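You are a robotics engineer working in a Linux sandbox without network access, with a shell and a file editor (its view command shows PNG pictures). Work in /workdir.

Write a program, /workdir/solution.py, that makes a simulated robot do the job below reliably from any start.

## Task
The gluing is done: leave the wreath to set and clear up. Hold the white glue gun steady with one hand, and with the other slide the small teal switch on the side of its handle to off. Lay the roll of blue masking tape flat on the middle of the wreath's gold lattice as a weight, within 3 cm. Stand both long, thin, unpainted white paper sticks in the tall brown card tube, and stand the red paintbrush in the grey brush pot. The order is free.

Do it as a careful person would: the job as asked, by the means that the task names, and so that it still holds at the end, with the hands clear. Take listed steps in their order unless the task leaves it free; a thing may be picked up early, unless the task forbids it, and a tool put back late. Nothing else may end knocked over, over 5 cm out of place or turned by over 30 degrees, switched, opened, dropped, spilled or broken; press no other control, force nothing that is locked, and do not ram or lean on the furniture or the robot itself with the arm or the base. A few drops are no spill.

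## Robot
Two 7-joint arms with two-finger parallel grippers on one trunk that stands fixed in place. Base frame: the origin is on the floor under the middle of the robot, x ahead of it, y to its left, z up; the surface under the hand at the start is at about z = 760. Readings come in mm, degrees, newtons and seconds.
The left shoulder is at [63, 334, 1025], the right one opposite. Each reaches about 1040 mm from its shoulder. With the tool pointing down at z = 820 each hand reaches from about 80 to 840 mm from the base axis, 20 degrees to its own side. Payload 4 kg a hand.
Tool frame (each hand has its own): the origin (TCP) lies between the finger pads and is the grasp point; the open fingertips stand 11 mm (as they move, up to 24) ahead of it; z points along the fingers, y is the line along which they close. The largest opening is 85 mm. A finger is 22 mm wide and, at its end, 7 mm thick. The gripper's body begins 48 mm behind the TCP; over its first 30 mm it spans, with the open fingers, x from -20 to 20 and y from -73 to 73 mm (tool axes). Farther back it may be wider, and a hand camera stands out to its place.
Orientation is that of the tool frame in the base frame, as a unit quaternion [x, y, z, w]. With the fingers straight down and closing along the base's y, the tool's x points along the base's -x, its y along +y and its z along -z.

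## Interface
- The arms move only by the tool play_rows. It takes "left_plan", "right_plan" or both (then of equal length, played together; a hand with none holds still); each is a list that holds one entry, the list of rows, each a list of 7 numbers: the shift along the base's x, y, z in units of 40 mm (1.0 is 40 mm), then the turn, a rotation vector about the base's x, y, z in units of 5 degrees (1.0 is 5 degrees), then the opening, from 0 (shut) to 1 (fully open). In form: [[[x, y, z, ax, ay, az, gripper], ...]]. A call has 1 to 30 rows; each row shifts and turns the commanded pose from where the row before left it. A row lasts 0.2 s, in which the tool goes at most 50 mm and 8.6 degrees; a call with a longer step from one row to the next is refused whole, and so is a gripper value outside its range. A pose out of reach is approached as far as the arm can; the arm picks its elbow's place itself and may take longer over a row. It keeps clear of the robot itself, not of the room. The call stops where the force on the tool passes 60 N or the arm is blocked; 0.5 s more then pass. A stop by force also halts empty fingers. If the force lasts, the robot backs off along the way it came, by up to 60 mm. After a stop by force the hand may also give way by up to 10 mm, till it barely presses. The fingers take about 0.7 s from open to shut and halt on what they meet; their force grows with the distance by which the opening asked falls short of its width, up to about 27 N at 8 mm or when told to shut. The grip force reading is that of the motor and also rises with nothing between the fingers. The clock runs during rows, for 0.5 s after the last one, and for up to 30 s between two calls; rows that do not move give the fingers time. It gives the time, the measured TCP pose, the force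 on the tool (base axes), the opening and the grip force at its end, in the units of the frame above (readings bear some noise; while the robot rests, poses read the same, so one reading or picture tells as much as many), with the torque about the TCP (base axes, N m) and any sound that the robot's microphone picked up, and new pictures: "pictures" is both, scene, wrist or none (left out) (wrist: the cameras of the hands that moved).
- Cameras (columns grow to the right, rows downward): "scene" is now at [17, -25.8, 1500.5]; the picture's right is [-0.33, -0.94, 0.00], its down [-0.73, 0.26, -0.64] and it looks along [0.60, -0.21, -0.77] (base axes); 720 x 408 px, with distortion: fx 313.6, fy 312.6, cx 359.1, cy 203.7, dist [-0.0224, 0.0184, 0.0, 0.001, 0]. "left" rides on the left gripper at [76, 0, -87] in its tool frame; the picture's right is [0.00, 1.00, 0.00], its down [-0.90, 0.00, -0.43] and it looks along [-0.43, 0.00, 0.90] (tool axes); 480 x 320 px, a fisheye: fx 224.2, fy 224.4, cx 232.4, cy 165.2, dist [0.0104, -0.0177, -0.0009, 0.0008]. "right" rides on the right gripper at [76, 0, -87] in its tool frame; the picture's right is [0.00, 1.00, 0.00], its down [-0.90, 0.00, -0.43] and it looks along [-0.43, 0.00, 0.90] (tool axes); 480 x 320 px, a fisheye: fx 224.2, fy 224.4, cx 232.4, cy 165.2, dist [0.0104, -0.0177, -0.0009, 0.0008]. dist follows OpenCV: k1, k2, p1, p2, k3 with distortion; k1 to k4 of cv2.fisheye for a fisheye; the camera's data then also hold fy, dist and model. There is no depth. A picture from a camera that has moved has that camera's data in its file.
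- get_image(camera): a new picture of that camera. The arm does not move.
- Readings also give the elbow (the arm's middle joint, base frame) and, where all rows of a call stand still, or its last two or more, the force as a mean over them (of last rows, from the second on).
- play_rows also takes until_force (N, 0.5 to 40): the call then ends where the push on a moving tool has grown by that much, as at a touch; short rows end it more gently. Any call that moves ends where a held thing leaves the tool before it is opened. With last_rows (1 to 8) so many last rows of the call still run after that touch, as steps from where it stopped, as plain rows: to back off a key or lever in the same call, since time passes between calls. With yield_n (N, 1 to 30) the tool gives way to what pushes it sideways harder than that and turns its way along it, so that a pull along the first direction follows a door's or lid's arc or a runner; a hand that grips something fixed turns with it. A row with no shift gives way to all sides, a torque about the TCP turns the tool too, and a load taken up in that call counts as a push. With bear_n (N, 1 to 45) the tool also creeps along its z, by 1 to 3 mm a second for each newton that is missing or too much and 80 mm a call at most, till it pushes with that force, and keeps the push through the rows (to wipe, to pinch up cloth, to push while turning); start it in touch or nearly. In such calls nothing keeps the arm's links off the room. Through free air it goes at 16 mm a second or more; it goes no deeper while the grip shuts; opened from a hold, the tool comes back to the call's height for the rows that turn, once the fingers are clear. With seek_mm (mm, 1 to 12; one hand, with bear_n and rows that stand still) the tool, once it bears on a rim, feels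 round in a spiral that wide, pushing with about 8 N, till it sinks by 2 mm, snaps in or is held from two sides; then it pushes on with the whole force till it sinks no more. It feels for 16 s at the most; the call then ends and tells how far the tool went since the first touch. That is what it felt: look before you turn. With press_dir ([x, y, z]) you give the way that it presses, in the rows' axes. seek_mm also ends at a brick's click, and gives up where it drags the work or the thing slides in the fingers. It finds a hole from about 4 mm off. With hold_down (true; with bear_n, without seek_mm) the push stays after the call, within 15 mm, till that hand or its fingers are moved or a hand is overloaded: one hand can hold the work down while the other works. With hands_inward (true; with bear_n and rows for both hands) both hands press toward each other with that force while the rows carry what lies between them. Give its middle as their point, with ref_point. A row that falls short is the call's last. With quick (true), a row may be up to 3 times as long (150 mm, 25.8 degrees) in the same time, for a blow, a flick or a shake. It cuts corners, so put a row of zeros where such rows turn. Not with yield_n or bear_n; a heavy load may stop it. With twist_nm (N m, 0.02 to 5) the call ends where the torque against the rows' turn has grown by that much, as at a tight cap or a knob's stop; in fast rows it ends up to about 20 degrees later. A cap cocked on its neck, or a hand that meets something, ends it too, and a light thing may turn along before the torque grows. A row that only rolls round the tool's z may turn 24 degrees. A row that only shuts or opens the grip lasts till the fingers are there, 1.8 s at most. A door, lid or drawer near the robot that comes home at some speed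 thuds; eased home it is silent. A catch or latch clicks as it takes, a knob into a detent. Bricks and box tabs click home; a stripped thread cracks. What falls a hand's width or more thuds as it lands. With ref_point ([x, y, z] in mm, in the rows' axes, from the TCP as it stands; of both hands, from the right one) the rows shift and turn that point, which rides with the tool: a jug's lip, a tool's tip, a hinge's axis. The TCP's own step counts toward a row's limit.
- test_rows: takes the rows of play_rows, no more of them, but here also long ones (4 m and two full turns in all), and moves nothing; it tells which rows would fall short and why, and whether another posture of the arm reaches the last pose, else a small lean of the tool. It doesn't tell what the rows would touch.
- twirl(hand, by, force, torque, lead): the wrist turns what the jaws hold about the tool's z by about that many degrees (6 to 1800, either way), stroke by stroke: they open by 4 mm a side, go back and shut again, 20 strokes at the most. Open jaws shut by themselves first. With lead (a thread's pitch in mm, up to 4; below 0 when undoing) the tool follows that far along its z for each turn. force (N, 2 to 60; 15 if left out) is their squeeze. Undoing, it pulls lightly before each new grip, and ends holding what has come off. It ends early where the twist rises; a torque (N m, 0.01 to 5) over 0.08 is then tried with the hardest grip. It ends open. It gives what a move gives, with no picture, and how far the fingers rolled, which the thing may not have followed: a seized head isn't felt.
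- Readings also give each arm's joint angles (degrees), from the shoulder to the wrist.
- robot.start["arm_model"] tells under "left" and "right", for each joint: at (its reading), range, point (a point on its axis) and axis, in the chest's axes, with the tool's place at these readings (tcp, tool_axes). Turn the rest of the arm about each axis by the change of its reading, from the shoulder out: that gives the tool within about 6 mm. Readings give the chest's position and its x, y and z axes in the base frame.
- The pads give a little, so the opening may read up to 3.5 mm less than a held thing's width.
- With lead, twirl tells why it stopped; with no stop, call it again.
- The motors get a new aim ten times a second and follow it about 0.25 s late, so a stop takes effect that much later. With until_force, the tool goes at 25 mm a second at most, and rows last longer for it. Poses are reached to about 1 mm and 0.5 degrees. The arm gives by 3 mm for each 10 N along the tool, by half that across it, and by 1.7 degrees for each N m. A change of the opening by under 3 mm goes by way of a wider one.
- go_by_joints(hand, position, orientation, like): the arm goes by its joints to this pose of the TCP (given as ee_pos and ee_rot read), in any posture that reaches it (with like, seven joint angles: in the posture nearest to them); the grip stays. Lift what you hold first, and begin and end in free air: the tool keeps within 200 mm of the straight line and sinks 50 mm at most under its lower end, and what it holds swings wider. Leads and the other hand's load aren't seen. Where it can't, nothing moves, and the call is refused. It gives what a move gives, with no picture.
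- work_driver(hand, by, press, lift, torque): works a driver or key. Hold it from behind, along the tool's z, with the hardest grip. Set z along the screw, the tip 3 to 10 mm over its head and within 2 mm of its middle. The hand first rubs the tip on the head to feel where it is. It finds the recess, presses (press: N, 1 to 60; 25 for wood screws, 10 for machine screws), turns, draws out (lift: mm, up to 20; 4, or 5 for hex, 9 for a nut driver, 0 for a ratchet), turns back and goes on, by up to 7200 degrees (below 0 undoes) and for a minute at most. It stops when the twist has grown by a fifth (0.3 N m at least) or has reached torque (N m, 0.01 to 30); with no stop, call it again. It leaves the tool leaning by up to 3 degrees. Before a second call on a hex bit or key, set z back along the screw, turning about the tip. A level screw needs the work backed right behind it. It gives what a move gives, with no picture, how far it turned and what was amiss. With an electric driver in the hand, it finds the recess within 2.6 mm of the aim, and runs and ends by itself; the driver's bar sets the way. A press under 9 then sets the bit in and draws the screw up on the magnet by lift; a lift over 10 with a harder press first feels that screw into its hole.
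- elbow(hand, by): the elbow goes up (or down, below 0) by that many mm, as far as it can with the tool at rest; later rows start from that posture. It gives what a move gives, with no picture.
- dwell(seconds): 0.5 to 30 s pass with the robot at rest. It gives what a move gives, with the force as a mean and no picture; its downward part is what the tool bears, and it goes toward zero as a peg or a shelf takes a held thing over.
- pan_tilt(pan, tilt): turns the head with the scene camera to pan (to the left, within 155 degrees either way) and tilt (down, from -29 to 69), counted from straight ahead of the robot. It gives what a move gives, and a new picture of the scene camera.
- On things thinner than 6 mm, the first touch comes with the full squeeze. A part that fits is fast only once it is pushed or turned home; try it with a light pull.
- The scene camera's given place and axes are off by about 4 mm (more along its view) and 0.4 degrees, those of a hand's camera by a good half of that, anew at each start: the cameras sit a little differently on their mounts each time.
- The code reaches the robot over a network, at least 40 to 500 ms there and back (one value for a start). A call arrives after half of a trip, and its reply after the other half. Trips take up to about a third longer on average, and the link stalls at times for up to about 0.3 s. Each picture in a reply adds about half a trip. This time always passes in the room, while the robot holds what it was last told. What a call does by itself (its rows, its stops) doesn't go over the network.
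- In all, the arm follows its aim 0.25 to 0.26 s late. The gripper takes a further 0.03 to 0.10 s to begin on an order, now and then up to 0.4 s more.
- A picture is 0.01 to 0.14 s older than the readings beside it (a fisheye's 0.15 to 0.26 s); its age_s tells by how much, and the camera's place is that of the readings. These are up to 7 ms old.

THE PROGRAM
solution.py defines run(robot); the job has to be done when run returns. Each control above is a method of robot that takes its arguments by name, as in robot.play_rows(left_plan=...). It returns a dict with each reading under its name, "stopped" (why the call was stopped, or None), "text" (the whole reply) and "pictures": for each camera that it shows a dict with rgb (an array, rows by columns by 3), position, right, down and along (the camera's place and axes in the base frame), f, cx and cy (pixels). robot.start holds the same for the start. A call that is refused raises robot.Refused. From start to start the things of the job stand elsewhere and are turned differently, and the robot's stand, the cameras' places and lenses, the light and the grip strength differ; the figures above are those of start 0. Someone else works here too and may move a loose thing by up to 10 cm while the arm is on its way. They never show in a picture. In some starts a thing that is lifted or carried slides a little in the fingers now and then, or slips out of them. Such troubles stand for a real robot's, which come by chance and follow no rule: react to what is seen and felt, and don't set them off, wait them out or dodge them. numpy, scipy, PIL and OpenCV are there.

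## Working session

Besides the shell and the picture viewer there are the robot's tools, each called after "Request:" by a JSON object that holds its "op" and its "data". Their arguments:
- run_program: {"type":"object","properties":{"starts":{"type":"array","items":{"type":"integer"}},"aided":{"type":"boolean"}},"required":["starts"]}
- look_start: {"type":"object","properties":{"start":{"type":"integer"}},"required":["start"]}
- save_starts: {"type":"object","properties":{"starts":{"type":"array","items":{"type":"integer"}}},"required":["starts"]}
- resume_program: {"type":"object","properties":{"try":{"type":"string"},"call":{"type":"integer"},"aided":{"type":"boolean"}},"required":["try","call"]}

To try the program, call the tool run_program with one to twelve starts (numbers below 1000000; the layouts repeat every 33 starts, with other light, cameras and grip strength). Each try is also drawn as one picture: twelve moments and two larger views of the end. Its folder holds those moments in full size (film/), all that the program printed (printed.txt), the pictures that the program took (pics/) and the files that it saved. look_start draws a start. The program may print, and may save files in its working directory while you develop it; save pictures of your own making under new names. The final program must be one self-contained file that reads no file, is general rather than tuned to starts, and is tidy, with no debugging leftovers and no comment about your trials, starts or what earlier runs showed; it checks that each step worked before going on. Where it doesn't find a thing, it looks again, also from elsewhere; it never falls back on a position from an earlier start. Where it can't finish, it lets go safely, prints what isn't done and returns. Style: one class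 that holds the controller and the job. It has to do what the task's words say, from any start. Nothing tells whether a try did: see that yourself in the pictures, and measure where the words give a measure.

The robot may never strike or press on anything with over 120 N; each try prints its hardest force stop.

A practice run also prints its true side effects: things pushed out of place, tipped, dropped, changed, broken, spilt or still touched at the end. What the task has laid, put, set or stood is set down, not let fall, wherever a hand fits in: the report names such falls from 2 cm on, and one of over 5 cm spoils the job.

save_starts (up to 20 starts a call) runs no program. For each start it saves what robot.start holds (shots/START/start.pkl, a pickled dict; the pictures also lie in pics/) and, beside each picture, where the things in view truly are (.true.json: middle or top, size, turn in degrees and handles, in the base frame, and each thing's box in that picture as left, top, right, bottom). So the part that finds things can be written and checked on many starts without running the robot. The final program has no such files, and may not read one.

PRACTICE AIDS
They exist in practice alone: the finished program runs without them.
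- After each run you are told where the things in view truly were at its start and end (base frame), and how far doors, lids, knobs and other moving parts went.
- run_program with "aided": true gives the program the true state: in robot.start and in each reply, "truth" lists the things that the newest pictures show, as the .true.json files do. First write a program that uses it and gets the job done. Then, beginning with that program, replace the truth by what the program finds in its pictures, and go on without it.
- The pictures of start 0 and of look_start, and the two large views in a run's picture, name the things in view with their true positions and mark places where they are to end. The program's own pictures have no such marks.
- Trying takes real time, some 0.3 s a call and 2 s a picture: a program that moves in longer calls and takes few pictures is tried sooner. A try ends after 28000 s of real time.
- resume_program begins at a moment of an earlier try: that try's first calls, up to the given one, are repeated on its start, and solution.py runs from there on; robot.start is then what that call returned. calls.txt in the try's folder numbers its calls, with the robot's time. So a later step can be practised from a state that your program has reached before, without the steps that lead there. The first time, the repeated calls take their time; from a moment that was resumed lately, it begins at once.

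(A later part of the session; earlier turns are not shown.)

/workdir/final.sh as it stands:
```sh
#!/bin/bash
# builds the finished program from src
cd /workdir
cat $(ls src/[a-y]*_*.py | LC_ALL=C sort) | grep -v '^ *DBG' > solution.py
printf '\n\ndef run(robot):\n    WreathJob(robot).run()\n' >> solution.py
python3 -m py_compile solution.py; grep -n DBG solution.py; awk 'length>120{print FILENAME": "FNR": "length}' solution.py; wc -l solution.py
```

Request:
{"op": "run_program", "data": {"starts": [1029,1034,101,102], "aided": true}}

```text
start 1029: the program ran to its end; ended at 407 s after 213 calls; force stops 0; side effects: none; picture: runs/031_start1029/film.png
truly, at the start (base frame, mm): glue gun middle [628.0, 236.0, 779.0], turned -89.0 degrees; masking tape middle [605.0, -338.0, 772.0], turned 68.0 degrees; lattice top [834.0, -38.0, 788.0], turned -90.0 degrees; unpainted paper stick middle [425.0, -111.0, 763.0], turned 96.0 degrees; tall card tube middle [448.0, -396.0, 870.0], turned -27.0 degrees; unpainted paper stick middle [484.0, 83.0, 763.0], turned -96.0 degrees; art brush middle [583.0, -110.0, 765.0], turned -80.0 degrees; brush pot middle [338.0, 40.0, 809.0], turned -105.0 degrees
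truly, at the end (base frame, mm): glue gun middle [630.0, 231.0, 779.0], turned -86.0 degrees; masking tape middle [846.0, -43.0, 801.0], turned 142.0 degrees; lattice top [834.0, -38.0, 788.0], turned -90.0 degrees; unpainted paper stick middle [455.0, -428.0, 970.0], turned 82.0 degrees; tall card tube middle [448.0, -396.0, 870.0], turned -27.0 degrees; unpainted paper stick middle [449.0, -427.0, 968.0], turned -97.0 degrees; art brush middle [317.0, 61.0, 857.0], turned 136.0 degrees; brush pot middle [338.0, 40.0, 809.0], turned -105.0 degrees
truly, parts that move: first fern leaf middle turns from -60 (shut) to 60 (open) degrees: 0 at the start, 0 to 0 on the way, 0 at the end; first fern leaf tip turns from -60 (shut) to 60 (open) degrees: -0 at the start, -0 to -0 on the way, -0 at the end; second fern leaf tip turns from -60 (shut) to 60 (open) degrees: -0 at the start, -0 to -0 on the way, -0 at the end; second fern leaf middle turns from -60 (shut) to 60 (open) degrees: -0 at the start, -0 to -0 on the way, -0 at the end; glue gun trigger turns from 0 (shut) to 20 (open) degrees: -0 at the start, -0 to -0 on the way, -0 at the end; wire stand turns from 0 (shut) to 115 (open) degrees: 0 at the start, 0 to 0 on the way, 0 at the end; fitted glue stick slides from 0 (shut) to 88 (open) mm: 22 at the start, 22 to 22 on the way, 22 at the end; glue gun switch slides from 0 (shut) to 7 (open) mm: 7 at the start, -0 to 7 on the way, -0 at the end
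All done.

start 1034: the program ran to its end; ended at 434 s after 213 calls; force stops 0; side effects: none; picture: runs/031_start1034/film.png
truly, at the start (base frame, mm): glue gun middle [578.0, 236.0, 779.0], turned -89.0 degrees; masking tape middle [771.0, -406.0, 772.0], turned 111.0 degrees; lattice top [784.0, -38.0, 788.0], turned -90.0 degrees; unpainted paper stick middle [300.0, -194.0, 763.0], turned -104.0 degrees; tall card tube middle [391.0, -517.0, 870.0], turned -133.0 degrees; unpainted paper stick middle [430.0, -100.0, 763.0], turned -90.0 degrees; art brush middle [546.0, 24.0, 765.0], turned 110.0 degrees; brush pot middle [406.0, 185.0, 809.0], turned -130.0 degrees
truly, at the end (base frame, mm): glue gun middle [579.0, 234.0, 779.0], turned -87.0 degrees; glue gun switch middle [591.0, 290.0, 792.0], slid to -0.0 (shut 0.0, open 7.0); masking tape middle [791.0, -38.0, 801.0], turned 148.0 degrees; lattice top [784.0, -38.0, 788.0], turned -90.0 degrees; unpainted paper stick middle [402.0, -487.0, 970.0], turned -134.0 degrees; tall card tube middle [391.0, -517.0, 870.0], turned -133.0 degrees; unpainted paper stick middle [410.0, -496.0, 962.0], turned -137.0 degrees; art brush middle [383.0, 204.0, 856.0], turned 140.0 degrees; brush pot middle [406.0, 185.0, 809.0], turned -130.0 degrees
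truly, parts that move: first fern leaf middle turns from -60 (shut) to 60 (open) degrees: 0 at the start, 0 to 0 on the way, 0 at the end; first fern leaf tip turns from -60 (shut) to 60 (open) degrees: -0 at the start, -0 to -0 on the way, -0 at the end; second fern leaf tip turns from -60 (shut) to 60 (open) degrees: -0 at the start, -0 to -0 on the way, -0 at the end; second fern leaf middle turns from -60 (shut) to 60 (open) degrees: -0 at the start, -0 to -0 on the way, -0 at the end; third fern leaf middle turns from -60 (shut) to 60 (open) degrees: 0 at the start, 0 to 0 on the way, 0 at the end; glue gun trigger turns from 0 (shut) to 20 (open) degrees: -0 at the start, -0 to -0 on the way, -0 at the end; glue gun switch slides from 0 (shut) to 7 (open) mm: 7 at the start, -0 to 7 on the way, -0 at the end; wire stand turns from 0 (shut) to 115 (open) degrees: 0 at the start, 0 to 0 on the way, 0 at the end
All done.

start 101: the program ran to its end; ended at 470 s after 251 calls; force stops 0; side effects: none; picture: runs/031_start101/film.png
truly, at the start (base frame, mm): glue gun middle [678.0, 336.0, 779.0], turned -89.0 degrees; masking tape middle [880.0, -294.0, 772.0], turned 166.0 degrees; lattice top [884.0, 62.0, 788.0], turned -90.0 degrees; unpainted paper stick middle [459.0, -60.0, 763.0], turned -76.0 degrees; tall card tube middle [479.0, -391.0, 870.0], turned 61.0 degrees; unpainted paper stick middle [530.0, 0.0, 763.0], turned -90.0 degrees; art brush middle [593.0, 87.0, 765.0], turned -89.0 degrees; brush pot middle [442.0, 505.0, 809.0], turned 169.0 degrees
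truly, at the end (base frame, mm): glue gun middle [682.0, 337.0, 778.0], turned -86.0 degrees; glue gun switch middle [693.0, 393.0, 792.0], slid to -0.0 (shut 0.0, open 7.0); masking tape middle [892.0, 62.0, 801.0], turned -171.0 degrees; lattice top [884.0, 62.0, 788.0], turned -90.0 degrees; unpainted paper stick middle [494.0, -364.0, 966.0], turned -125.0 degrees; tall card tube middle [479.0, -391.0, 870.0], turned 61.0 degrees; unpainted paper stick middle [488.0, -361.0, 969.0], turned -124.0 degrees; art brush middle [451.0, 476.0, 857.0], turned -61.0 degrees; brush pot middle [442.0, 505.0, 809.0], turned 169.0 degrees
truly, parts that move: first fern leaf tip turns from -60 (shut) to 60 (open) degrees: -0 at the start, -0 to -0 on the way, -0 at the end; glue gun trigger turns from 0 (shut) to 20 (open) degrees: -0 at the start, -0 to -0 on the way, -0 at the end; fitted glue stick slides from 0 (shut) to 88 (open) mm: 22 at the start, 22 to 22 on the way, 22 at the end; wire stand turns from 0 (shut) to 115 (open) degrees: 0 at the start, 0 to 0 on the way, 0 at the end; glue gun switch slides from 0 (shut) to 7 (open) mm: 7 at the start, -0 to 7 on the way, -0 at the end; wire hanging loop turns from 0 (shut) to 120 (open) degrees: -0 at the start, -0 to -0 on the way, -0 at the end; second fern leaf tip turns from -60 (shut) to 60 (open) degrees: -0 at the start, -0 to -0 on the way, -0 at the end; first fern leaf middle turns from -60 (shut) to 60 (open) degrees: 0 at the start, 0 to 0 on the way, 0 at the end
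weight_lattice: the right hand was stopped: stopped in row 6 (right hand): the held thing left the tool; the commanded pose is now the measured one
All done.

start 102: the program ran to its end; ended at 406 s after 201 calls; force stops 0; side effects: none; picture: runs/031_start102/film.png
truly, at the start (base frame, mm): glue gun middle [628.0, 236.0, 779.0], turned -89.0 degrees; masking tape middle [875.0, -367.0, 772.0], turned 160.0 degrees; lattice top [834.0, -38.0, 788.0], turned -90.0 degrees; unpainted paper stick middle [391.0, -175.0, 763.0], turned 110.0 degrees; tall card tube middle [562.0, -290.0, 870.0], turned 114.0 degrees; unpainted paper stick middle [480.0, -99.0, 763.0], turned -90.0 degrees; art brush middle [543.0, -107.0, 765.0], turned 101.0 degrees; brush pot middle [365.0, 355.0, 809.0], turned -50.0 degrees
truly, at the end (base frame, mm): glue gun middle [629.0, 236.0, 778.0], turned -88.0 degrees; glue gun switch middle [642.0, 292.0, 792.0], slid to -0.0 (shut 0.0, open 7.0); masking tape middle [842.0, -40.0, 801.0], turned -179.0 degrees; lattice top [834.0, -38.0, 788.0], turned -90.0 degrees; unpainted paper stick middle [563.0, -257.0, 970.0], turned -100.0 degrees; tall card tube middle [562.0, -290.0, 870.0], turned 114.0 degrees; unpainted paper stick middle [582.0, -267.0, 968.0], turned -132.0 degrees; art brush middle [346.0, 378.0, 857.0], turned 124.0 degrees; brush pot middle [365.0, 355.0, 809.0], turned -50.0 degrees
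truly, parts that move: first fern leaf middle turns from -60 (shut) to 60 (open) degrees: 0 at the start, 0 to 0 on the way, 0 at the end; first fern leaf tip turns from -60 (shut) to 60 (open) degrees: -0 at the start, -0 to -0 on the way, -0 at the end; glue gun trigger turns from 0 (shut) to 20 (open) degrees: -0 at the start, -0 to -0 on the way, -0 at the end; fitted glue stick slides from 0 (shut) to 88 (open) mm: 22 at the start, 22 to 22 on the way, 22 at the end; wire stand turns from 0 (shut) to 115 (open) degrees: 0 at the start, 0 to 0 on the way, 0 at the end; glue gun switch slides from 0 (shut) to 7 (open) mm: 7 at the start, -0 to 7 on the way, -0 at the end; wire hanging loop turns from 0 (shut) to 120 (open) degrees: -0 at the start, -0 to -0 on the way, -0 at the end; second fern leaf middle turns from -60 (shut) to 60 (open) degrees: -0 at the start, -0 to -0 on the way, -0 at the end
All done.
```

```bash
cd /workdir && ./final.sh && cp solution.py final_v4.py && wc -l solution.py && python3 -c "import ast;ast.parse(open('solution.py').read())" && diff final_v3.py final_v4.py
```

```text
1412 solution.py
1412 solution.py
608c608
< def held_top(picture, pose):
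---
> def held_top(picture, kind, pose):
610c610,617
<     return 25 + line_end(picture, pose[0] + pose[1] @ [25, 0, ROD_DEPTH], *pose[1].T[:2], 80)
---
>     grip, (along, across, _) = pose[0] + ROD_DEPTH * pose[1][:, 2], pose[1].T
>     if kind == "stick":
>         return 25 + line_end(picture, grip + 25 * along, along, across, 80)
>     ahead, aside = np.arange(10.0, 111.0), np.arange(-20.0, 21.0)
>     points = grip + ahead[:, None, None] * along + aside[:, None] * across
>     tan = thin(np.nan_to_num(sample(picture, "tan", points)), 10)
>     bristles = weigh_along([(tan, -30, -3, 1), (np.abs(tan), 3, 10, -0.3)], 1)[:, np.abs(aside) < 5].max(1)
>     return ahead[np.argmax(bristles)] if bristles.max() > 0.3 else 0.0
1226c1233
<             stands_out = held_top(self.photo(hand), self.pose(hand))
---
>             stands_out = held_top(self.photo(hand), kind, self.pose(hand))
```

Request:
{"op": "run_program", "data": {"starts": [1039,1040,1041,1042,1043,1044,1045,1046,1047,1048,1049,1050]}}

```text
start 1039: the program ran to its end; ended at 393 s after 201 calls; force stops 0; side effects: none; picture: runs/032_start1039/film.png
truly, at the start (base frame, mm): glue gun middle [628.0, 286.0, 779.0], turned -89.0 degrees; masking tape middle [601.0, -288.0, 772.0], turned -155.0 degrees; lattice top [834.0, 12.0, 788.0], turned -90.0 degrees; unpainted paper stick middle [350.0, -58.0, 763.0], turned -93.0 degrees; tall card tube middle [553.0, -528.0, 870.0], turned -113.0 degrees; unpainted paper stick middle [500.0, -19.0, 763.0], turned -89.0 degrees; art brush middle [414.0, -125.0, 765.0], turned 82.0 degrees; brush pot middle [440.0, 331.0, 809.0], turned -112.0 degrees
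truly, at the end (base frame, mm): glue gun middle [628.0, 282.0, 779.0], turned -87.0 degrees; masking tape middle [847.0, 12.0, 801.0], turned -118.0 degrees; lattice top [834.0, 12.0, 788.0], turned -90.0 degrees; unpainted paper stick middle [580.0, -512.0, 969.0], turned -125.0 degrees; tall card tube middle [553.0, -528.0, 870.0], turned -113.0 degrees; unpainted paper stick middle [577.0, -507.0, 968.0], turned -130.0 degrees; art brush middle [426.0, 356.0, 857.0], turned 122.0 degrees; brush pot middle [440.0, 331.0, 809.0], turned -112.0 degrees
truly, parts that move: first fern leaf tip turns from -60 (shut) to 60 (open) degrees: -0 at the start, -0 to -0 on the way, -0 at the end; first fern leaf middle turns from -60 (shut) to 60 (open) degrees: 0 at the start, 0 to 0 on the way, 0 at the end; glue gun trigger turns from 0 (shut) to 20 (open) degrees: -0 at the start, -0 to -0 on the way, -0 at the end; glue gun switch slides from 0 (shut) to 7 (open) mm: 7 at the start, -0 to 7 on the way, -0 at the end; fitted glue stick slides from 0 (shut) to 88 (open) mm: 22 at the start, 22 to 22 on the way, 22 at the end; wire stand turns from 0 (shut) to 115 (open) degrees: 0 at the start, 0 to 0 on the way, 0 at the end; wire hanging loop turns from 0 (shut) to 120 (open) degrees: -0 at the start, -0 to -0 on the way, -0 at the end; second fern leaf middle turns from -60 (shut) to 60 (open) degrees: -0 at the start, -0 to -0 on the way, -0 at the end
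All done.

start 1040: the program ran to its end; ended at 389 s after 202 calls; force stops 0; side effects: none; picture: runs/032_start1040/film.png
truly, at the start (base frame, mm): glue gun middle [578.0, 286.0, 779.0], turned -89.0 degrees; masking tape middle [688.0, -287.0, 772.0], turned -177.0 degrees; lattice top [784.0, 12.0, 788.0], turned -90.0 degrees; unpainted paper stick middle [389.0, 14.0, 763.0], turned 72.0 degrees; tall card tube middle [435.0, -331.0, 870.0], turned 150.0 degrees; unpainted paper stick middle [300.0, -79.0, 763.0], turned -91.0 degrees; art brush middle [538.0, 15.0, 765.0], turned 127.0 degrees; brush pot middle [355.0, 331.0, 809.0], turned -19.0 degrees
truly, at the end (base frame, mm): glue gun middle [580.0, 287.0, 778.0], turned -87.0 degrees; masking tape middle [792.0, 4.0, 801.0], turned -121.0 degrees; lattice top [784.0, 12.0, 788.0], turned -90.0 degrees; unpainted paper stick middle [438.0, -300.0, 969.0], turned 74.0 degrees; tall card tube middle [435.0, -331.0, 870.0], turned 150.0 degrees; unpainted paper stick middle [429.0, -299.0, 969.0], turned -99.0 degrees; art brush middle [337.0, 354.0, 856.0], turned 132.0 degrees; brush pot middle [355.0, 331.0, 809.0], turned -19.0 degrees
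truly, parts that move: first fern leaf middle turns from -60 (shut) to 60 (open) degrees: 0 at the start, 0 to 0 on the way, 0 at the end; first fern leaf tip turns from -60 (shut) to 60 (open) degrees: -0 at the start, -0 to -0 on the way, -0 at the end; second fern leaf tip turns from -60 (shut) to 60 (open) degrees: -0 at the start, -0 to -0 on the way, -0 at the end; second fern leaf middle turns from -60 (shut) to 60 (open) degrees: -0 at the start, -0 to -0 on the way, -0 at the end; third fern leaf middle turns from -60 (shut) to 60 (open) degrees: 0 at the start, 0 to 0 on the way, 0 at the end; glue gun trigger turns from 0 (shut) to 20 (open) degrees: -0 at the start, -0 to -0 on the way, -0 at the end; glue gun switch slides from 0 (shut) to 7 (open) mm: 7 at the start, -0 to 7 on the way, -0 at the end; fitted glue stick slides from 0 (shut) to 88 (open) mm: 22 at the start, 22 to 22 on the way, 22 at the end
All done.

start 1041: the program ran to its end; ended at 462 s after 232 calls; force stops 0; side effects: none; picture: runs/032_start1041/film.png
truly, at the start (base frame, mm): glue gun middle [578.0, 236.0, 779.0], turned -89.0 degrees; masking tape middle [757.0, -375.0, 772.0], turned 150.0 degrees; lattice top [784.0, -38.0, 788.0], turned -90.0 degrees; unpainted paper stick middle [359.0, 56.0, 763.0], turned -94.0 degrees; tall card tube middle [337.0, -376.0, 870.0], turned -124.0 degrees; unpainted paper stick middle [430.0, -100.0, 763.0], turned -90.0 degrees; art brush middle [540.0, -7.0, 765.0], turned -102.0 degrees; brush pot middle [466.0, 383.0, 809.0], turned 1.0 degrees
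truly, at the end (base frame, mm): glue gun middle [579.0, 234.0, 779.0], turned -87.0 degrees; masking tape middle [790.0, -42.0, 801.0], turned -165.0 degrees; lattice top [784.0, -38.0, 788.0], turned -90.0 degrees; unpainted paper stick middle [326.0, -404.0, 967.0], turned -103.0 degrees; tall card tube middle [337.0, -376.0, 870.0], turned -124.0 degrees; unpainted paper stick middle [320.0, -404.0, 969.0], turned -97.0 degrees; art brush middle [469.0, 353.0, 857.0], turned -82.0 degrees; brush pot middle [466.0, 383.0, 809.0], turned 1.0 degrees
truly, parts that move: first fern leaf middle turns from -60 (shut) to 60 (open) degrees: 0 at the start, 0 to 0 on the way, 0 at the end; first fern leaf tip turns from -60 (shut) to 60 (open) degrees: -0 at the start, -0 to -0 on the way, -0 at the end; second fern leaf tip turns from -60 (shut) to 60 (open) degrees: -0 at the start, -0 to -0 on the way, -0 at the end; second fern leaf middle turns from -60 (shut) to 60 (open) degrees: -0 at the start, -0 to -0 on the way, -0 at the end; glue gun trigger turns from 0 (shut) to 20 (open) degrees: -0 at the start, -0 to -0 on the way, -0 at the end; fitted glue stick slides from 0 (shut) to 88 (open) mm: 22 at the start, 22 to 22 on the way, 22 at the end; wire stand turns from 0 (shut) to 115 (open) degrees: 0 at the start, 0 to 0 on the way, 0 at the end; glue gun switch slides from 0 (shut) to 7 (open) mm: 7 at the start, -0 to 7 on the way, -0 at the end
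weight_lattice: the right hand was stopped: stopped in row 6 (right hand): the held thing left the tool; the commanded pose is now the measured one
All done.

start 1042: the program ran to its end; ended at 453 s after 224 calls; force stops 0; side effects: none; picture: runs/032_start1042/film.png
truly, at the start (base frame, mm): glue gun middle [628.0, 286.0, 779.0], turned -89.0 degrees; masking tape middle [747.0, -307.0, 772.0], turned 61.0 degrees; lattice top [834.0, 12.0, 788.0], turned -90.0 degrees; unpainted paper stick middle [337.0, -129.0, 763.0], turned -86.0 degrees; tall card tube middle [410.0, -482.0, 870.0], turned 93.0 degrees; unpainted paper stick middle [480.0, -50.0, 763.0], turned -90.0 degrees; art brush middle [584.0, -58.0, 765.0], turned 51.0 degrees; brush pot middle [517.0, 463.0, 809.0], turned 163.0 degrees
truly, at the end (base frame, mm): glue gun middle [629.0, 283.0, 779.0], turned -87.0 degrees; masking tape middle [838.0, 3.0, 801.0], turned 124.0 degrees; lattice top [834.0, 12.0, 788.0], turned -90.0 degrees; unpainted paper stick middle [423.0, -453.0, 969.0], turned 48.0 degrees; tall card tube middle [410.0, -482.0, 870.0], turned 93.0 degrees; unpainted paper stick middle [433.0, -461.0, 967.0], turned -144.0 degrees; art brush middle [517.0, 492.0, 857.0], turned 93.0 degrees; brush pot middle [517.0, 463.0, 809.0], turned 163.0 degrees
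truly, parts that move: first fern leaf tip turns from -60 (shut) to 60 (open) degrees: -0 at the start, -0 to -0 on the way, -0 at the end; first fern leaf middle turns from -60 (shut) to 60 (open) degrees: 0 at the start, 0 to 0 on the way, 0 at the end; second fern leaf tip turns from -60 (shut) to 60 (open) degrees: -0 at the start, -0 to -0 on the way, -0 at the end; glue gun trigger turns from 0 (shut) to 20 (open) degrees: -0 at the start, -0 to -0 on the way, -0 at the end; glue gun switch slides from 0 (shut) to 7 (open) mm: 7 at the start, -0 to 7 on the way, -0 at the end; fitted glue stick slides from 0 (shut) to 88 (open) mm: 22 at the start, 22 to 22 on the way, 22 at the end; wire stand turns from 0 (shut) to 115 (open) degrees: 0 at the start, 0 to 0 on the way, 0 at the end; wire hanging loop turns from 0 (shut) to 120 (open) degrees: -0 at the start, -0 to -0 on the way, -0 at the end
All done.

start 1043: the program ran to its end; ended at 395 s after 213 calls; force stops 0; side effects: none; picture: runs/032_start1043/film.png
truly, at the start (base frame, mm): glue gun middle [678.0, 236.0, 779.0], turned -89.0 degrees; masking tape middle [817.0, -362.0, 772.0], turned 66.0 degrees; lattice top [884.0, -38.0, 788.0], turned -90.0 degrees; unpainted paper stick middle [451.0, -58.0, 763.0], turned -107.0 degrees; tall card tube middle [389.0, -496.0, 870.0], turned -35.0 degrees; unpainted paper stick middle [530.0, -100.0, 763.0], turned -90.0 degrees; art brush middle [604.0, -58.0, 765.0], turned -70.0 degrees; brush pot middle [431.0, 331.0, 809.0], turned 9.0 degrees
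truly, at the end (base frame, mm): glue gun middle [679.0, 232.0, 779.0], turned -87.0 degrees; masking tape middle [888.0, -36.0, 801.0], turned 108.0 degrees; lattice top [884.0, -38.0, 788.0], turned -90.0 degrees; unpainted paper stick middle [418.0, -483.0, 969.0], turned -135.0 degrees; tall card tube middle [389.0, -496.0, 870.0], turned -35.0 degrees; unpainted paper stick middle [411.0, -474.0, 967.0], turned -139.0 degrees; art brush middle [418.0, 357.0, 857.0], turned 116.0 degrees; brush pot middle [431.0, 331.0, 809.0], turned 10.0 degrees
truly, parts that move: first fern leaf middle turns from -60 (shut) to 60 (open) degrees: 0 at the start, 0 to 0 on the way, 0 at the end; glue gun trigger turns from 0 (shut) to 20 (open) degrees: -0 at the start, -0 to -0 on the way, -0 at the end; glue gun switch slides from 0 (shut) to 7 (open) mm: 7 at the start, -0 to 7 on the way, -0 at the end; wire stand turns from 0 (shut) to 115 (open) degrees: 0 at the start, 0 to 0 on the way, 0 at the end; fitted glue stick slides from 0 (shut) to 88 (open) mm: 22 at the start, 22 to 22 on the way, 22 at the end; wire hanging loop turns from 0 (shut) to 120 (open) degrees: -0 at the start, -0 to -0 on the way, -0 at the end; first fern leaf tip turns from -60 (shut) to 60 (open) degrees: -0 at the start, -0 to -0 on the way, -0 at the end; second fern leaf middle turns from -60 (shut) to 60 (open) degrees: -0 at the start, -0 to -0 on the way, -0 at the end
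All done.

start 1044: the program ran to its end; ended at 474 s after 223 calls; force stops 0; side effects: none; picture: runs/032_start1044/film.png
truly, at the start (base frame, mm): glue gun middle [678.0, 236.0, 779.0], turned -89.0 degrees; masking tape middle [861.0, -394.0, 772.0], turned -64.0 degrees; lattice top [884.0, -38.0, 788.0], turned -90.0 degrees; unpainted paper stick middle [397.0, 54.0, 763.0], turned 95.0 degrees; tall card tube middle [623.0, -586.0, 870.0], turned 103.0 degrees; unpainted paper stick middle [530.0, -100.0, 763.0], turned -90.0 degrees; art brush middle [639.0, -167.0, 765.0], turned 123.0 degrees; brush pot middle [461.0, 418.0, 809.0], turned 140.0 degrees
truly, at the end (base frame, mm): glue gun middle [679.0, 234.0, 779.0], turned -88.0 degrees; masking tape middle [890.0, -37.0, 801.0], turned -44.0 degrees; lattice top [884.0, -38.0, 788.0], turned -90.0 degrees; unpainted paper stick middle [653.0, -576.0, 969.0], turned 43.0 degrees; tall card tube middle [623.0, -586.0, 870.0], turned 103.0 degrees; unpainted paper stick middle [647.0, -572.0, 962.0], turned -149.0 degrees; art brush middle [456.0, 447.0, 857.0], turned 104.0 degrees; brush pot middle [461.0, 418.0, 809.0], turned 140.0 degrees
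truly, parts that move: first fern leaf middle turns from -60 (shut) to 60 (open) degrees: 0 at the start, 0 to 0 on the way, 0 at the end; first fern leaf tip turns from -60 (shut) to 60 (open) degrees: -0 at the start, -0 to -0 on the way, -0 at the end; glue gun trigger turns from 0 (shut) to 20 (open) degrees: -0 at the start, -0 to -0 on the way, -0 at the end; glue gun switch slides from 0 (shut) to 7 (open) mm: 7 at the start, -0 to 7 on the way, -0 at the end; wire stand turns from 0 (shut) to 115 (open) degrees: 0 at the start, 0 to 0 on the way, 0 at the end; fitted glue stick slides from 0 (shut) to 88 (open) mm: 22 at the start, 22 to 22 on the way, 22 at the end; wire hanging loop turns from 0 (shut) to 120 (open) degrees: -0 at the start, -0 to -0 on the way, -0 at the end; second fern leaf tip turns from -60 (shut) to 60 (open) degrees: -0 at the start, -0 to -0 on the way, -0 at the end
weight_lattice: the tape isn't where it was
All done.

start 1045: the program ran to its end; ended at 380 s after 205 calls; force stops 0; side effects: none; picture: runs/032_start1045/film.png
truly, at the start (base frame, mm): glue gun middle [628.0, 336.0, 779.0], turned -89.0 degrees; masking tape middle [665.0, -236.0, 772.0], turned -109.0 degrees; lattice top [834.0, 62.0, 788.0], turned -90.0 degrees; unpainted paper stick middle [436.0, -57.0, 763.0], turned 83.0 degrees; tall card tube middle [536.0, -403.0, 870.0], turned 151.0 degrees; unpainted paper stick middle [344.0, -8.0, 763.0], turned 92.0 degrees; art brush middle [581.0, -43.0, 765.0], turned 60.0 degrees; brush pot middle [495.0, 507.0, 809.0], turned -37.0 degrees
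truly, at the end (base frame, mm): glue gun middle [628.0, 336.0, 779.0], turned -89.0 degrees; masking tape middle [839.0, 57.0, 801.0], turned -84.0 degrees; lattice top [834.0, 62.0, 788.0], turned -90.0 degrees; unpainted paper stick middle [551.0, -377.0, 967.0], turned 61.0 degrees; tall card tube middle [536.0, -403.0, 870.0], turned 151.0 degrees; unpainted paper stick middle [546.0, -373.0, 969.0], turned 54.0 degrees; art brush middle [490.0, 536.0, 857.0], turned 106.0 degrees; brush pot middle [495.0, 507.0, 809.0], turned -37.0 degrees
truly, parts that move: first fern leaf middle turns from -60 (shut) to 60 (open) degrees: 0 at the start, 0 to 0 on the way, 0 at the end; first fern leaf tip turns from -60 (shut) to 60 (open) degrees: -0 at the start, -0 to -0 on the way, -0 at the end; third fern leaf middle turns from -60 (shut) to 60 (open) degrees: 0 at the start, 0 to 0 on the way, 0 at the end; second fern leaf tip turns from -60 (shut) to 60 (open) degrees: -0 at the start, -0 to -0 on the way, -0 at the end; glue gun trigger turns from 0 (shut) to 20 (open) degrees: -0 at the start, -0 to -0 on the way, -0 at the end; fitted glue stick slides from 0 (shut) to 88 (open) mm: 22 at the start, 22 to 22 on the way, 22 at the end; glue gun switch slides from 0 (shut) to 7 (open) mm: 7 at the start, -0 to 7 on the way, -0 at the end; wire stand turns from 0 (shut) to 115 (open) degrees: 0 at the start, 0 to 0 on the way, 0 at the end
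All done.

start 1046: the program ran to its end; ended at 1394 s after 604 calls; force stops 0; side effects: bare stick on the floor; picture: runs/032_start1046/film.png
truly, at the start (base frame, mm): glue gun middle [628.0, 286.0, 779.0], turned -89.0 degrees; masking tape middle [822.0, -336.0, 772.0], turned -161.0 degrees; lattice top [834.0, 12.0, 788.0], turned -90.0 degrees; unpainted paper stick middle [366.0, -91.0, 763.0], turned 65.0 degrees; tall card tube middle [361.0, -359.0, 870.0], turned 164.0 degrees; unpainted paper stick middle [480.0, -50.0, 763.0], turned -90.0 degrees; art brush middle [524.0, -70.0, 765.0], turned 95.0 degrees; brush pot middle [416.0, 482.0, 809.0], turned 167.0 degrees
truly, at the end (base frame, mm): glue gun middle [628.0, 285.0, 779.0], turned -88.0 degrees; masking tape middle [837.0, 18.0, 801.0], turned -126.0 degrees; lattice top [834.0, 12.0, 788.0], turned -90.0 degrees; unpainted paper stick middle [370.0, -330.0, 968.0], turned 80.0 degrees; tall card tube middle [361.0, -359.0, 870.0], turned 164.0 degrees; unpainted paper stick middle [269.0, -456.0, 3.0], turned -109.0 degrees; art brush middle [408.0, 511.0, 857.0], turned 106.0 degrees; brush pot middle [416.0, 482.0, 809.0], turned 167.0 degrees
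truly, parts that move: first fern leaf tip turns from -60 (shut) to 60 (open) degrees: -0 at the start, -0 to -0 on the way, -0 at the end; first fern leaf middle turns from -60 (shut) to 60 (open) degrees: 0 at the start, 0 to 0 on the way, 0 at the end; second fern leaf tip turns from -60 (shut) to 60 (open) degrees: -0 at the start, -0 to -0 on the way, -0 at the end; second fern leaf middle turns from -60 (shut) to 60 (open) degrees: -0 at the start, -0 to -0 on the way, -0 at the end; third fern leaf middle turns from -60 (shut) to 60 (open) degrees: 0 at the start, 0 to 0 on the way, 0 at the end; glue gun trigger turns from 0 (shut) to 20 (open) degrees: -0 at the start, -0 to -0 on the way, -0 at the end; glue gun switch slides from 0 (shut) to 7 (open) mm: 7 at the start, -0 to 7 on the way, -0 at the end; wire stand turns from 0 (shut) to 115 (open) degrees: 0 at the start, 0 to 0 on the way, 0 at the end
stand_rods: no stick is to be seen
stand_rods: no stick is to be seen
stand_rods: no stick is to be seen
stand_rods: no stick is to be seen
stand_rods: no stick is to be seen
stand_rods: no stick is to be seen
stand_rods: no stick is to be seen
stand_rods: no stick is to be seen
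stand_rods: no stick is to be seen
stand_rods: no stick is to be seen
Not done: stand both sticks in the tube

start 1047: the program ran to its end; ended at 393 s after 208 calls; force stops 0; side effects: none; picture: runs/032_start1047/film.png
truly, at the start (base frame, mm): glue gun middle [628.0, 286.0, 779.0], turned -89.0 degrees; masking tape middle [723.0, -274.0, 772.0], turned 8.0 degrees; lattice top [834.0, 12.0, 788.0], turned -90.0 degrees; unpainted paper stick middle [331.0, -48.0, 763.0], turned 84.0 degrees; tall card tube middle [558.0, -307.0, 870.0], turned -163.0 degrees; unpainted paper stick middle [415.0, -66.0, 763.0], turned -97.0 degrees; art brush middle [505.0, 70.0, 765.0], turned 98.0 degrees; brush pot middle [432.0, 355.0, 809.0], turned -132.0 degrees
truly, at the end (base frame, mm): glue gun middle [628.0, 283.0, 779.0], turned -88.0 degrees; masking tape middle [830.0, 6.0, 801.0], turned 75.0 degrees; lattice top [834.0, 12.0, 788.0], turned -90.0 degrees; unpainted paper stick middle [570.0, -336.0, 968.0], turned -89.0 degrees; tall card tube middle [558.0, -307.0, 870.0], turned -163.0 degrees; unpainted paper stick middle [559.0, -338.0, 967.0], turned -91.0 degrees; art brush middle [423.0, 383.0, 857.0], turned 109.0 degrees; brush pot middle [432.0, 355.0, 809.0], turned -132.0 degrees
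truly, parts that move: first fern leaf tip turns from -60 (shut) to 60 (open) degrees: -0 at the start, -0 to -0 on the way, -0 at the end; first fern leaf middle turns from -60 (shut) to 60 (open) degrees: 0 at the start, 0 to 0 on the way, 0 at the end; second fern leaf tip turns from -60 (shut) to 60 (open) degrees: -0 at the start, -0 to -0 on the way, -0 at the end; second fern leaf middle turns from -60 (shut) to 60 (open) degrees: -0 at the start, -0 to -0 on the way, -0 at the end; third fern leaf middle turns from -60 (shut) to 60 (open) degrees: 0 at the start, 0 to 0 on the way, 0 at the end; glue gun trigger turns from 0 (shut) to 20 (open) degrees: -0 at the start, -0 to -0 on the way, -0 at the end; glue gun switch slides from 0 (shut) to 7 (open) mm: 7 at the start, -0 to 7 on the way, -0 at the end; fitted glue stick slides from 0 (shut) to 88 (open) mm: 22 at the start, 22 to 22 on the way, 22 at the end
All done.

start 1048: the program ran to its end; ended at 431 s after 216 calls; force stops 0; side effects: none; picture: runs/032_start1048/film.png
truly, at the start (base frame, mm): glue gun middle [578.0, 286.0, 779.0], turned -89.0 degrees; masking tape middle [616.0, -271.0, 772.0], turned 4.0 degrees; lattice top [784.0, 12.0, 788.0], turned -90.0 degrees; unpainted paper stick middle [331.0, -2.0, 763.0], turned -107.0 degrees; tall card tube middle [364.0, -325.0, 870.0], turned 162.0 degrees; unpainted paper stick middle [459.0, -34.0, 763.0], turned -92.0 degrees; art brush middle [510.0, -50.0, 765.0], turned -90.0 degrees; brush pot middle [327.0, 314.0, 809.0], turned 102.0 degrees
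truly, at the end (base frame, mm): glue gun middle [578.0, 285.0, 778.0], turned -88.0 degrees; masking tape middle [789.0, 7.0, 801.0], turned 28.0 degrees; lattice top [784.0, 12.0, 788.0], turned -90.0 degrees; unpainted paper stick middle [368.0, -295.0, 966.0], turned -107.0 degrees; tall card tube middle [364.0, -325.0, 870.0], turned 162.0 degrees; unpainted paper stick middle [362.0, -293.0, 969.0], turned -118.0 degrees; art brush middle [321.0, 285.0, 857.0], turned -106.0 degrees; brush pot middle [327.0, 314.0, 809.0], turned 102.0 degrees
truly, parts that move: first fern leaf middle turns from -60 (shut) to 60 (open) degrees: 0 at the start, 0 to 0 on the way, 0 at the end; first fern leaf tip turns from -60 (shut) to 60 (open) degrees: -0 at the start, -0 to -0 on the way, -0 at the end; second fern leaf tip turns from -60 (shut) to 60 (open) degrees: -0 at the start, -0 to -0 on the way, -0 at the end; second fern leaf middle turns from -60 (shut) to 60 (open) degrees: -0 at the start, -0 to -0 on the way, -0 at the end; third fern leaf middle turns from -60 (shut) to 60 (open) degrees: 0 at the start, 0 to 0 on the way, 0 at the end; glue gun trigger turns from 0 (shut) to 20 (open) degrees: -0 at the start, -0 to -0 on the way, -0 at the end; glue gun switch slides from 0 (shut) to 7 (open) mm: 7 at the start, -0 to 7 on the way, -0 at the end; fitted glue stick slides from 0 (shut) to 88 (open) mm: 22 at the start, 22 to 22 on the way, 22 at the end
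All done.

start 1049: the program ran to its end; ended at 436 s after 213 calls; force stops 0; side effects: none; picture: runs/032_start1049/film.png
truly, at the start (base frame, mm): glue gun middle [578.0, 286.0, 779.0], turned -89.0 degrees; masking tape middle [865.0, -342.0, 772.0], turned -130.0 degrees; lattice top [784.0, 12.0, 788.0], turned -90.0 degrees; unpainted paper stick middle [360.0, -50.0, 763.0], turned -90.0 degrees; tall card tube middle [419.0, -431.0, 870.0], turned 26.0 degrees; unpainted paper stick middle [445.0, -128.0, 763.0], turned 72.0 degrees; art brush middle [318.0, 30.0, 765.0], turned -96.0 degrees; brush pot middle [348.0, 350.0, 809.0], turned -68.0 degrees
truly, at the end (base frame, mm): glue gun middle [578.0, 285.0, 779.0], turned -88.0 degrees; masking tape middle [794.0, 9.0, 801.0], turned -105.0 degrees; lattice top [784.0, 12.0, 788.0], turned -90.0 degrees; unpainted paper stick middle [427.0, -400.0, 969.0], turned -125.0 degrees; tall card tube middle [419.0, -431.0, 870.0], turned 26.0 degrees; unpainted paper stick middle [432.0, -404.0, 968.0], turned 61.0 degrees; art brush middle [344.0, 321.0, 856.0], turned -97.0 degrees; brush pot middle [348.0, 350.0, 809.0], turned -68.0 degrees
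truly, parts that move: first fern leaf middle turns from -60 (shut) to 60 (open) degrees: 0 at the start, 0 to 0 on the way, 0 at the end; first fern leaf tip turns from -60 (shut) to 60 (open) degrees: -0 at the start, -0 to -0 on the way, -0 at the end; second fern leaf tip turns from -60 (shut) to 60 (open) degrees: -0 at the start, -0 to -0 on the way, -0 at the end; second fern leaf middle turns from -60 (shut) to 60 (open) degrees: -0 at the start, -0 to -0 on the way, -0 at the end; third fern leaf middle turns from -60 (shut) to 60 (open) degrees: 0 at the start, 0 to 0 on the way, 0 at the end; glue gun trigger turns from 0 (shut) to 20 (open) degrees: -0 at the start, -0 to -0 on the way, -0 at the end; glue gun switch slides from 0 (shut) to 7 (open) mm: 7 at the start, -0 to 7 on the way, -0 at the end; fitted glue stick slides from 0 (shut) to 88 (open) mm: 22 at the start, 22 to 22 on the way, 22 at the end
All done.

start 1050: the program ran to its end; ended at 418 s after 206 calls; force stops 0; side effects: none; picture: runs/032_start1050/film.png
truly, at the start (base frame, mm): glue gun middle [628.0, 236.0, 779.0], turned -89.0 degrees; masking tape middle [820.0, -382.0, 772.0], turned 58.0 degrees; lattice top [834.0, -38.0, 788.0], turned -90.0 degrees; unpainted paper stick middle [446.0, -169.0, 763.0], turned -77.0 degrees; tall card tube middle [409.0, -526.0, 870.0], turned -41.0 degrees; unpainted paper stick middle [351.0, -147.0, 763.0], turned -88.0 degrees; art brush middle [592.0, -61.0, 765.0], turned -79.0 degrees; brush pot middle [349.0, 358.0, 809.0], turned 138.0 degrees
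truly, at the end (base frame, mm): glue gun middle [628.0, 235.0, 779.0], turned -88.0 degrees; glue gun switch middle [641.0, 290.0, 792.0], slid to -0.0 (shut 0.0, open 7.0); masking tape middle [842.0, -39.0, 801.0], turned 94.0 degrees; lattice top [834.0, -38.0, 788.0], turned -90.0 degrees; unpainted paper stick middle [426.0, -505.0, 962.0], turned -126.0 degrees; tall card tube middle [409.0, -526.0, 870.0], turned -41.0 degrees; unpainted paper stick middle [437.0, -511.0, 970.0], turned -144.0 degrees; art brush middle [331.0, 380.0, 857.0], turned 133.0 degrees; brush pot middle [349.0, 358.0, 809.0], turned 138.0 degrees
truly, parts that move: first fern leaf middle turns from -60 (shut) to 60 (open) degrees: 0 at the start, 0 to 0 on the way, 0 at the end; first fern leaf tip turns from -60 (shut) to 60 (open) degrees: -0 at the start, -0 to -0 on the way, -0 at the end; second fern leaf tip turns from -60 (shut) to 60 (open) degrees: -0 at the start, -0 to -0 on the way, -0 at the end; glue gun trigger turns from 0 (shut) to 20 (open) degrees: -0 at the start, -0 to -0 on the way, -0 at the end; fitted glue stick slides from 0 (shut) to 88 (open) mm: 22 at the start, 22 to 22 on the way, 22 at the end; wire stand turns from 0 (shut) to 115 (open) degrees: 0 at the start, 0 to 0 on the way, 0 at the end; glue gun switch slides from 0 (shut) to 7 (open) mm: 7 at the start, -0 to 7 on the way, -0 at the end; wire hanging loop turns from 0 (shut) to 120 (open) degrees: -0 at the start, -0 to -0 on the way, -0 at the end
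All done.
```

View /workdir/runs/032_start1046/film.png

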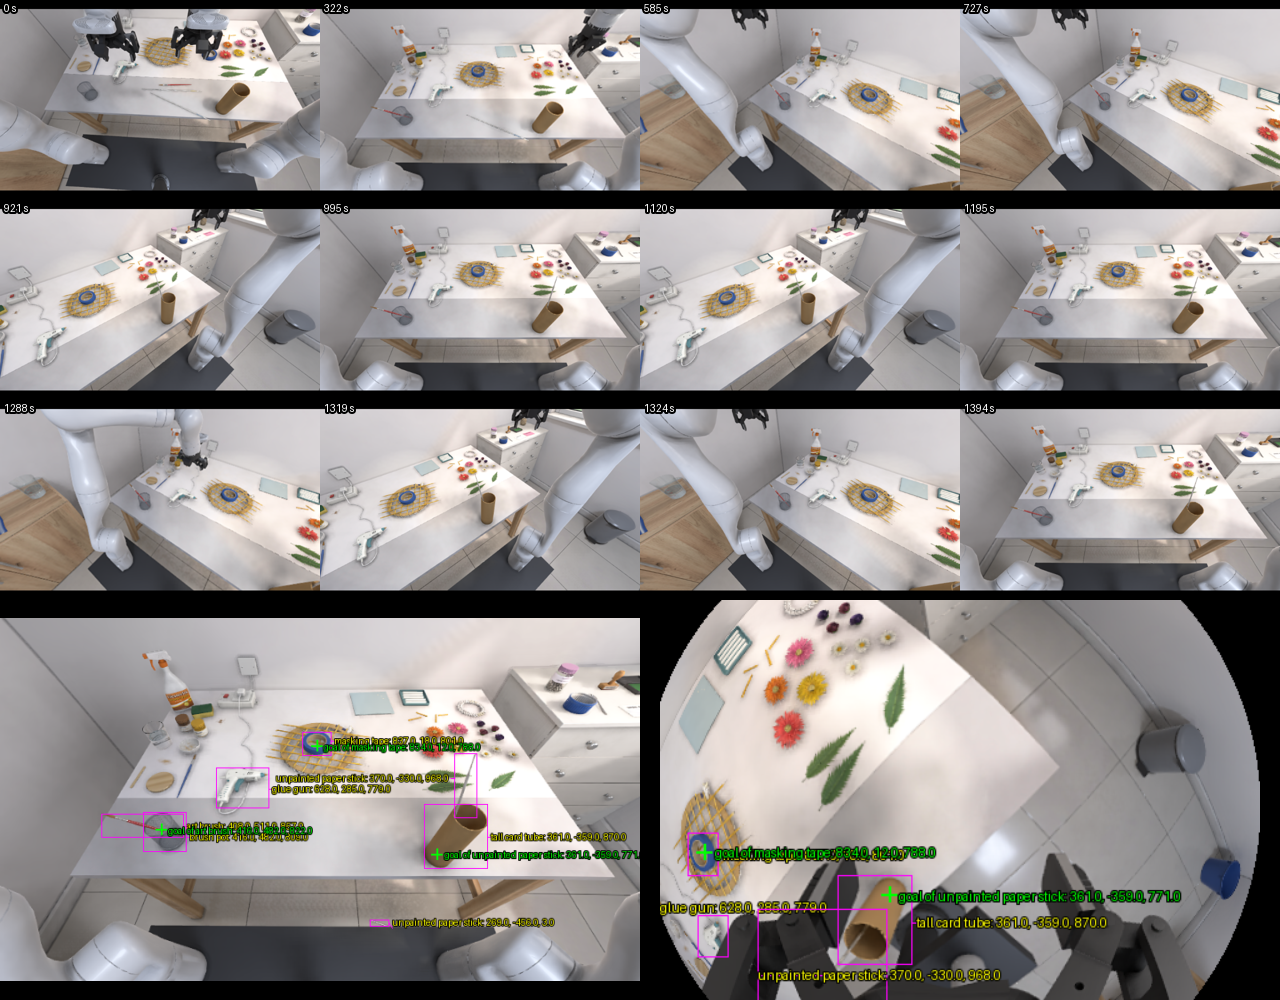

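```bash
cd /workdir; ls runs/032_start1046; sed -n 80,230p runs/032_start1046/calls.txt | cut -c1-220
```

```text
calls.txt
film
film.png
pics
printed.txt
solution.py
80 159.9 s play_rows
81 164.8 s play_rows
82 167.0 s play_rows
83 167.9 s play_rows
84 169.5 s play_rows
85 171.4 s play_rows
86 172.9 s dwell
87 173.1 s get_image
88 177.2 s go_by_joints
89 180.8 s go_by_joints
90 181.7 s play_rows
91 183.5 s pan_tilt
92 183.9 s get_image
93 188.0 s play_rows
94 189.3 s pan_tilt
95 189.6 s get_image
96 191.3 s play_rows
97 193.8 s play_rows
98 197.1 s play_rows
99 198.6 s play_rows
100 200.4 s play_rows
101 202.1 s play_rows
102 204.1 s go_by_joints
103 207.9 s go_by_joints
104 210.9 s go_by_joints
105 212.7 s pan_tilt
106 213.0 s get_image
107 218.5 s play_rows
108 221.8 s go_by_joints
109 224.8 s go_by_joints
110 226.0 s dwell
111 226.3 s get_image
112 229.6 s go_by_joints
113 232.6 s go_by_joints
114 233.8 s pan_tilt
115 234.2 s get_image
116 241.1 s play_rows
117 243.5 s go_by_joints
118 246.1 s go_by_joints
119 248.6 s go_by_joints
120 249.8 s dwell
121 250.0 s get_image
122 251.9 s play_rows
123 256.8 s play_rows
124 258.9 s play_rows
125 259.9 s play_rows
126 261.7 s play_rows
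127 263.6 s play_rows
128 264.8 s dwell
129 265.1 s get_image
130 267.1 s go_by_joints
131 270.2 s go_by_joints
132 272.1 s go_by_joints
133 273.1 s play_rows
134 274.8 s pan_tilt
135 275.2 s get_image
136 277.1 s play_rows
137 278.8 s play_rows
138 279.8 s play_rows
139 283.2 s go_by_joints
140 286.5 s go_by_joints
141 288.3 s pan_tilt
142 288.6 s get_image
143 295.1 s play_rows
144 298.9 s go_by_joints
145 301.6 s go_by_joints
146 304.2 s go_by_joints
147 306.1 s go_by_joints
148 308.1 s go_by_joints
149 310.4 s go_by_joints
150 311.6 s dwell
151 311.9 s get_image
152 314.7 s go_by_joints
153 317.4 s go_by_joints
154 319.6 s play_rows
155 322.1 s go_by_joints
156 324.4 s go_by_joints
157 326.6 s go_by_joints
158 327.9 s dwell
159 328.1 s get_image
160 330.0 s play_rows
161 334.9 s play_rows
162 337.0 s play_rows
163 337.9 s play_rows
164 339.7 s play_rows
165 340.7 s play_rows
166 341.9 s play_rows
167 343.0 s play_rows
168 344.7 s play_rows
169 346.0 s dwell
170 346.2 s get_image
171 348.8 s go_by_joints
172 351.0 s go_by_joints
173 353.3 s go_by_joints
174 355.6 s go_by_joints
175 358.0 s go_by_joints
176 359.1 s play_rows
177 360.9 s pan_tilt
178 361.3 s get_image
179 365.6 s play_rows
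180 366.8 s pan_tilt
181 367.2 s get_image
182 373.8 s play_rows
183 376.0 s play_rows
184 379.4 s play_rows
185 380.9 s play_rows
186 382.7 s play_rows
187 384.6 s play_rows
188 387.2 s go_by_joints
189 390.9 s go_by_joints
190 392.7 s pan_tilt
191 393.0 s get_image
192 399.9 s play_rows
193 402.2 s go_by_joints
194 404.4 s go_by_joints
195 407.1 s go_by_joints
196 408.3 s dwell
197 408.5 s get_image
198 411.4 s go_by_joints
199 414.1 s go_by_joints
200 418.2 s pan_tilt
201 418.6 s get_image
202 423.1 s pan_tilt
203 423.5 s get_image
204 427.6 s play_rows
205 433.0 s go_by_joints
206 438.3 s go_by_joints
207 439.5 s dwell
208 439.8 s get_image
209 442.1 s go_by_joints
210 444.2 s go_by_joints
211 448.4 s play_rows
212 451.2 s go_by_joints
213 453.9 s go_by_joints
214 455.8 s go_by_joints
215 457.9 s go_by_joints
216 459.1 s dwell
217 459.4 s get_image
218 461.6 s go_by_joints
219 463.9 s go_by_joints
220 466.9 s play_rows
221 471.9 s go_by_joints
222 476.9 s go_by_joints
223 478.1 s dwell
224 478.4 s get_image
225 481.9 s go_by_joints
226 485.4 s play_rows
227 487.4 s go_by_joints
228 489.4 s go_by_joints
229 490.6 s dwell
230 491.0 s get_image
```

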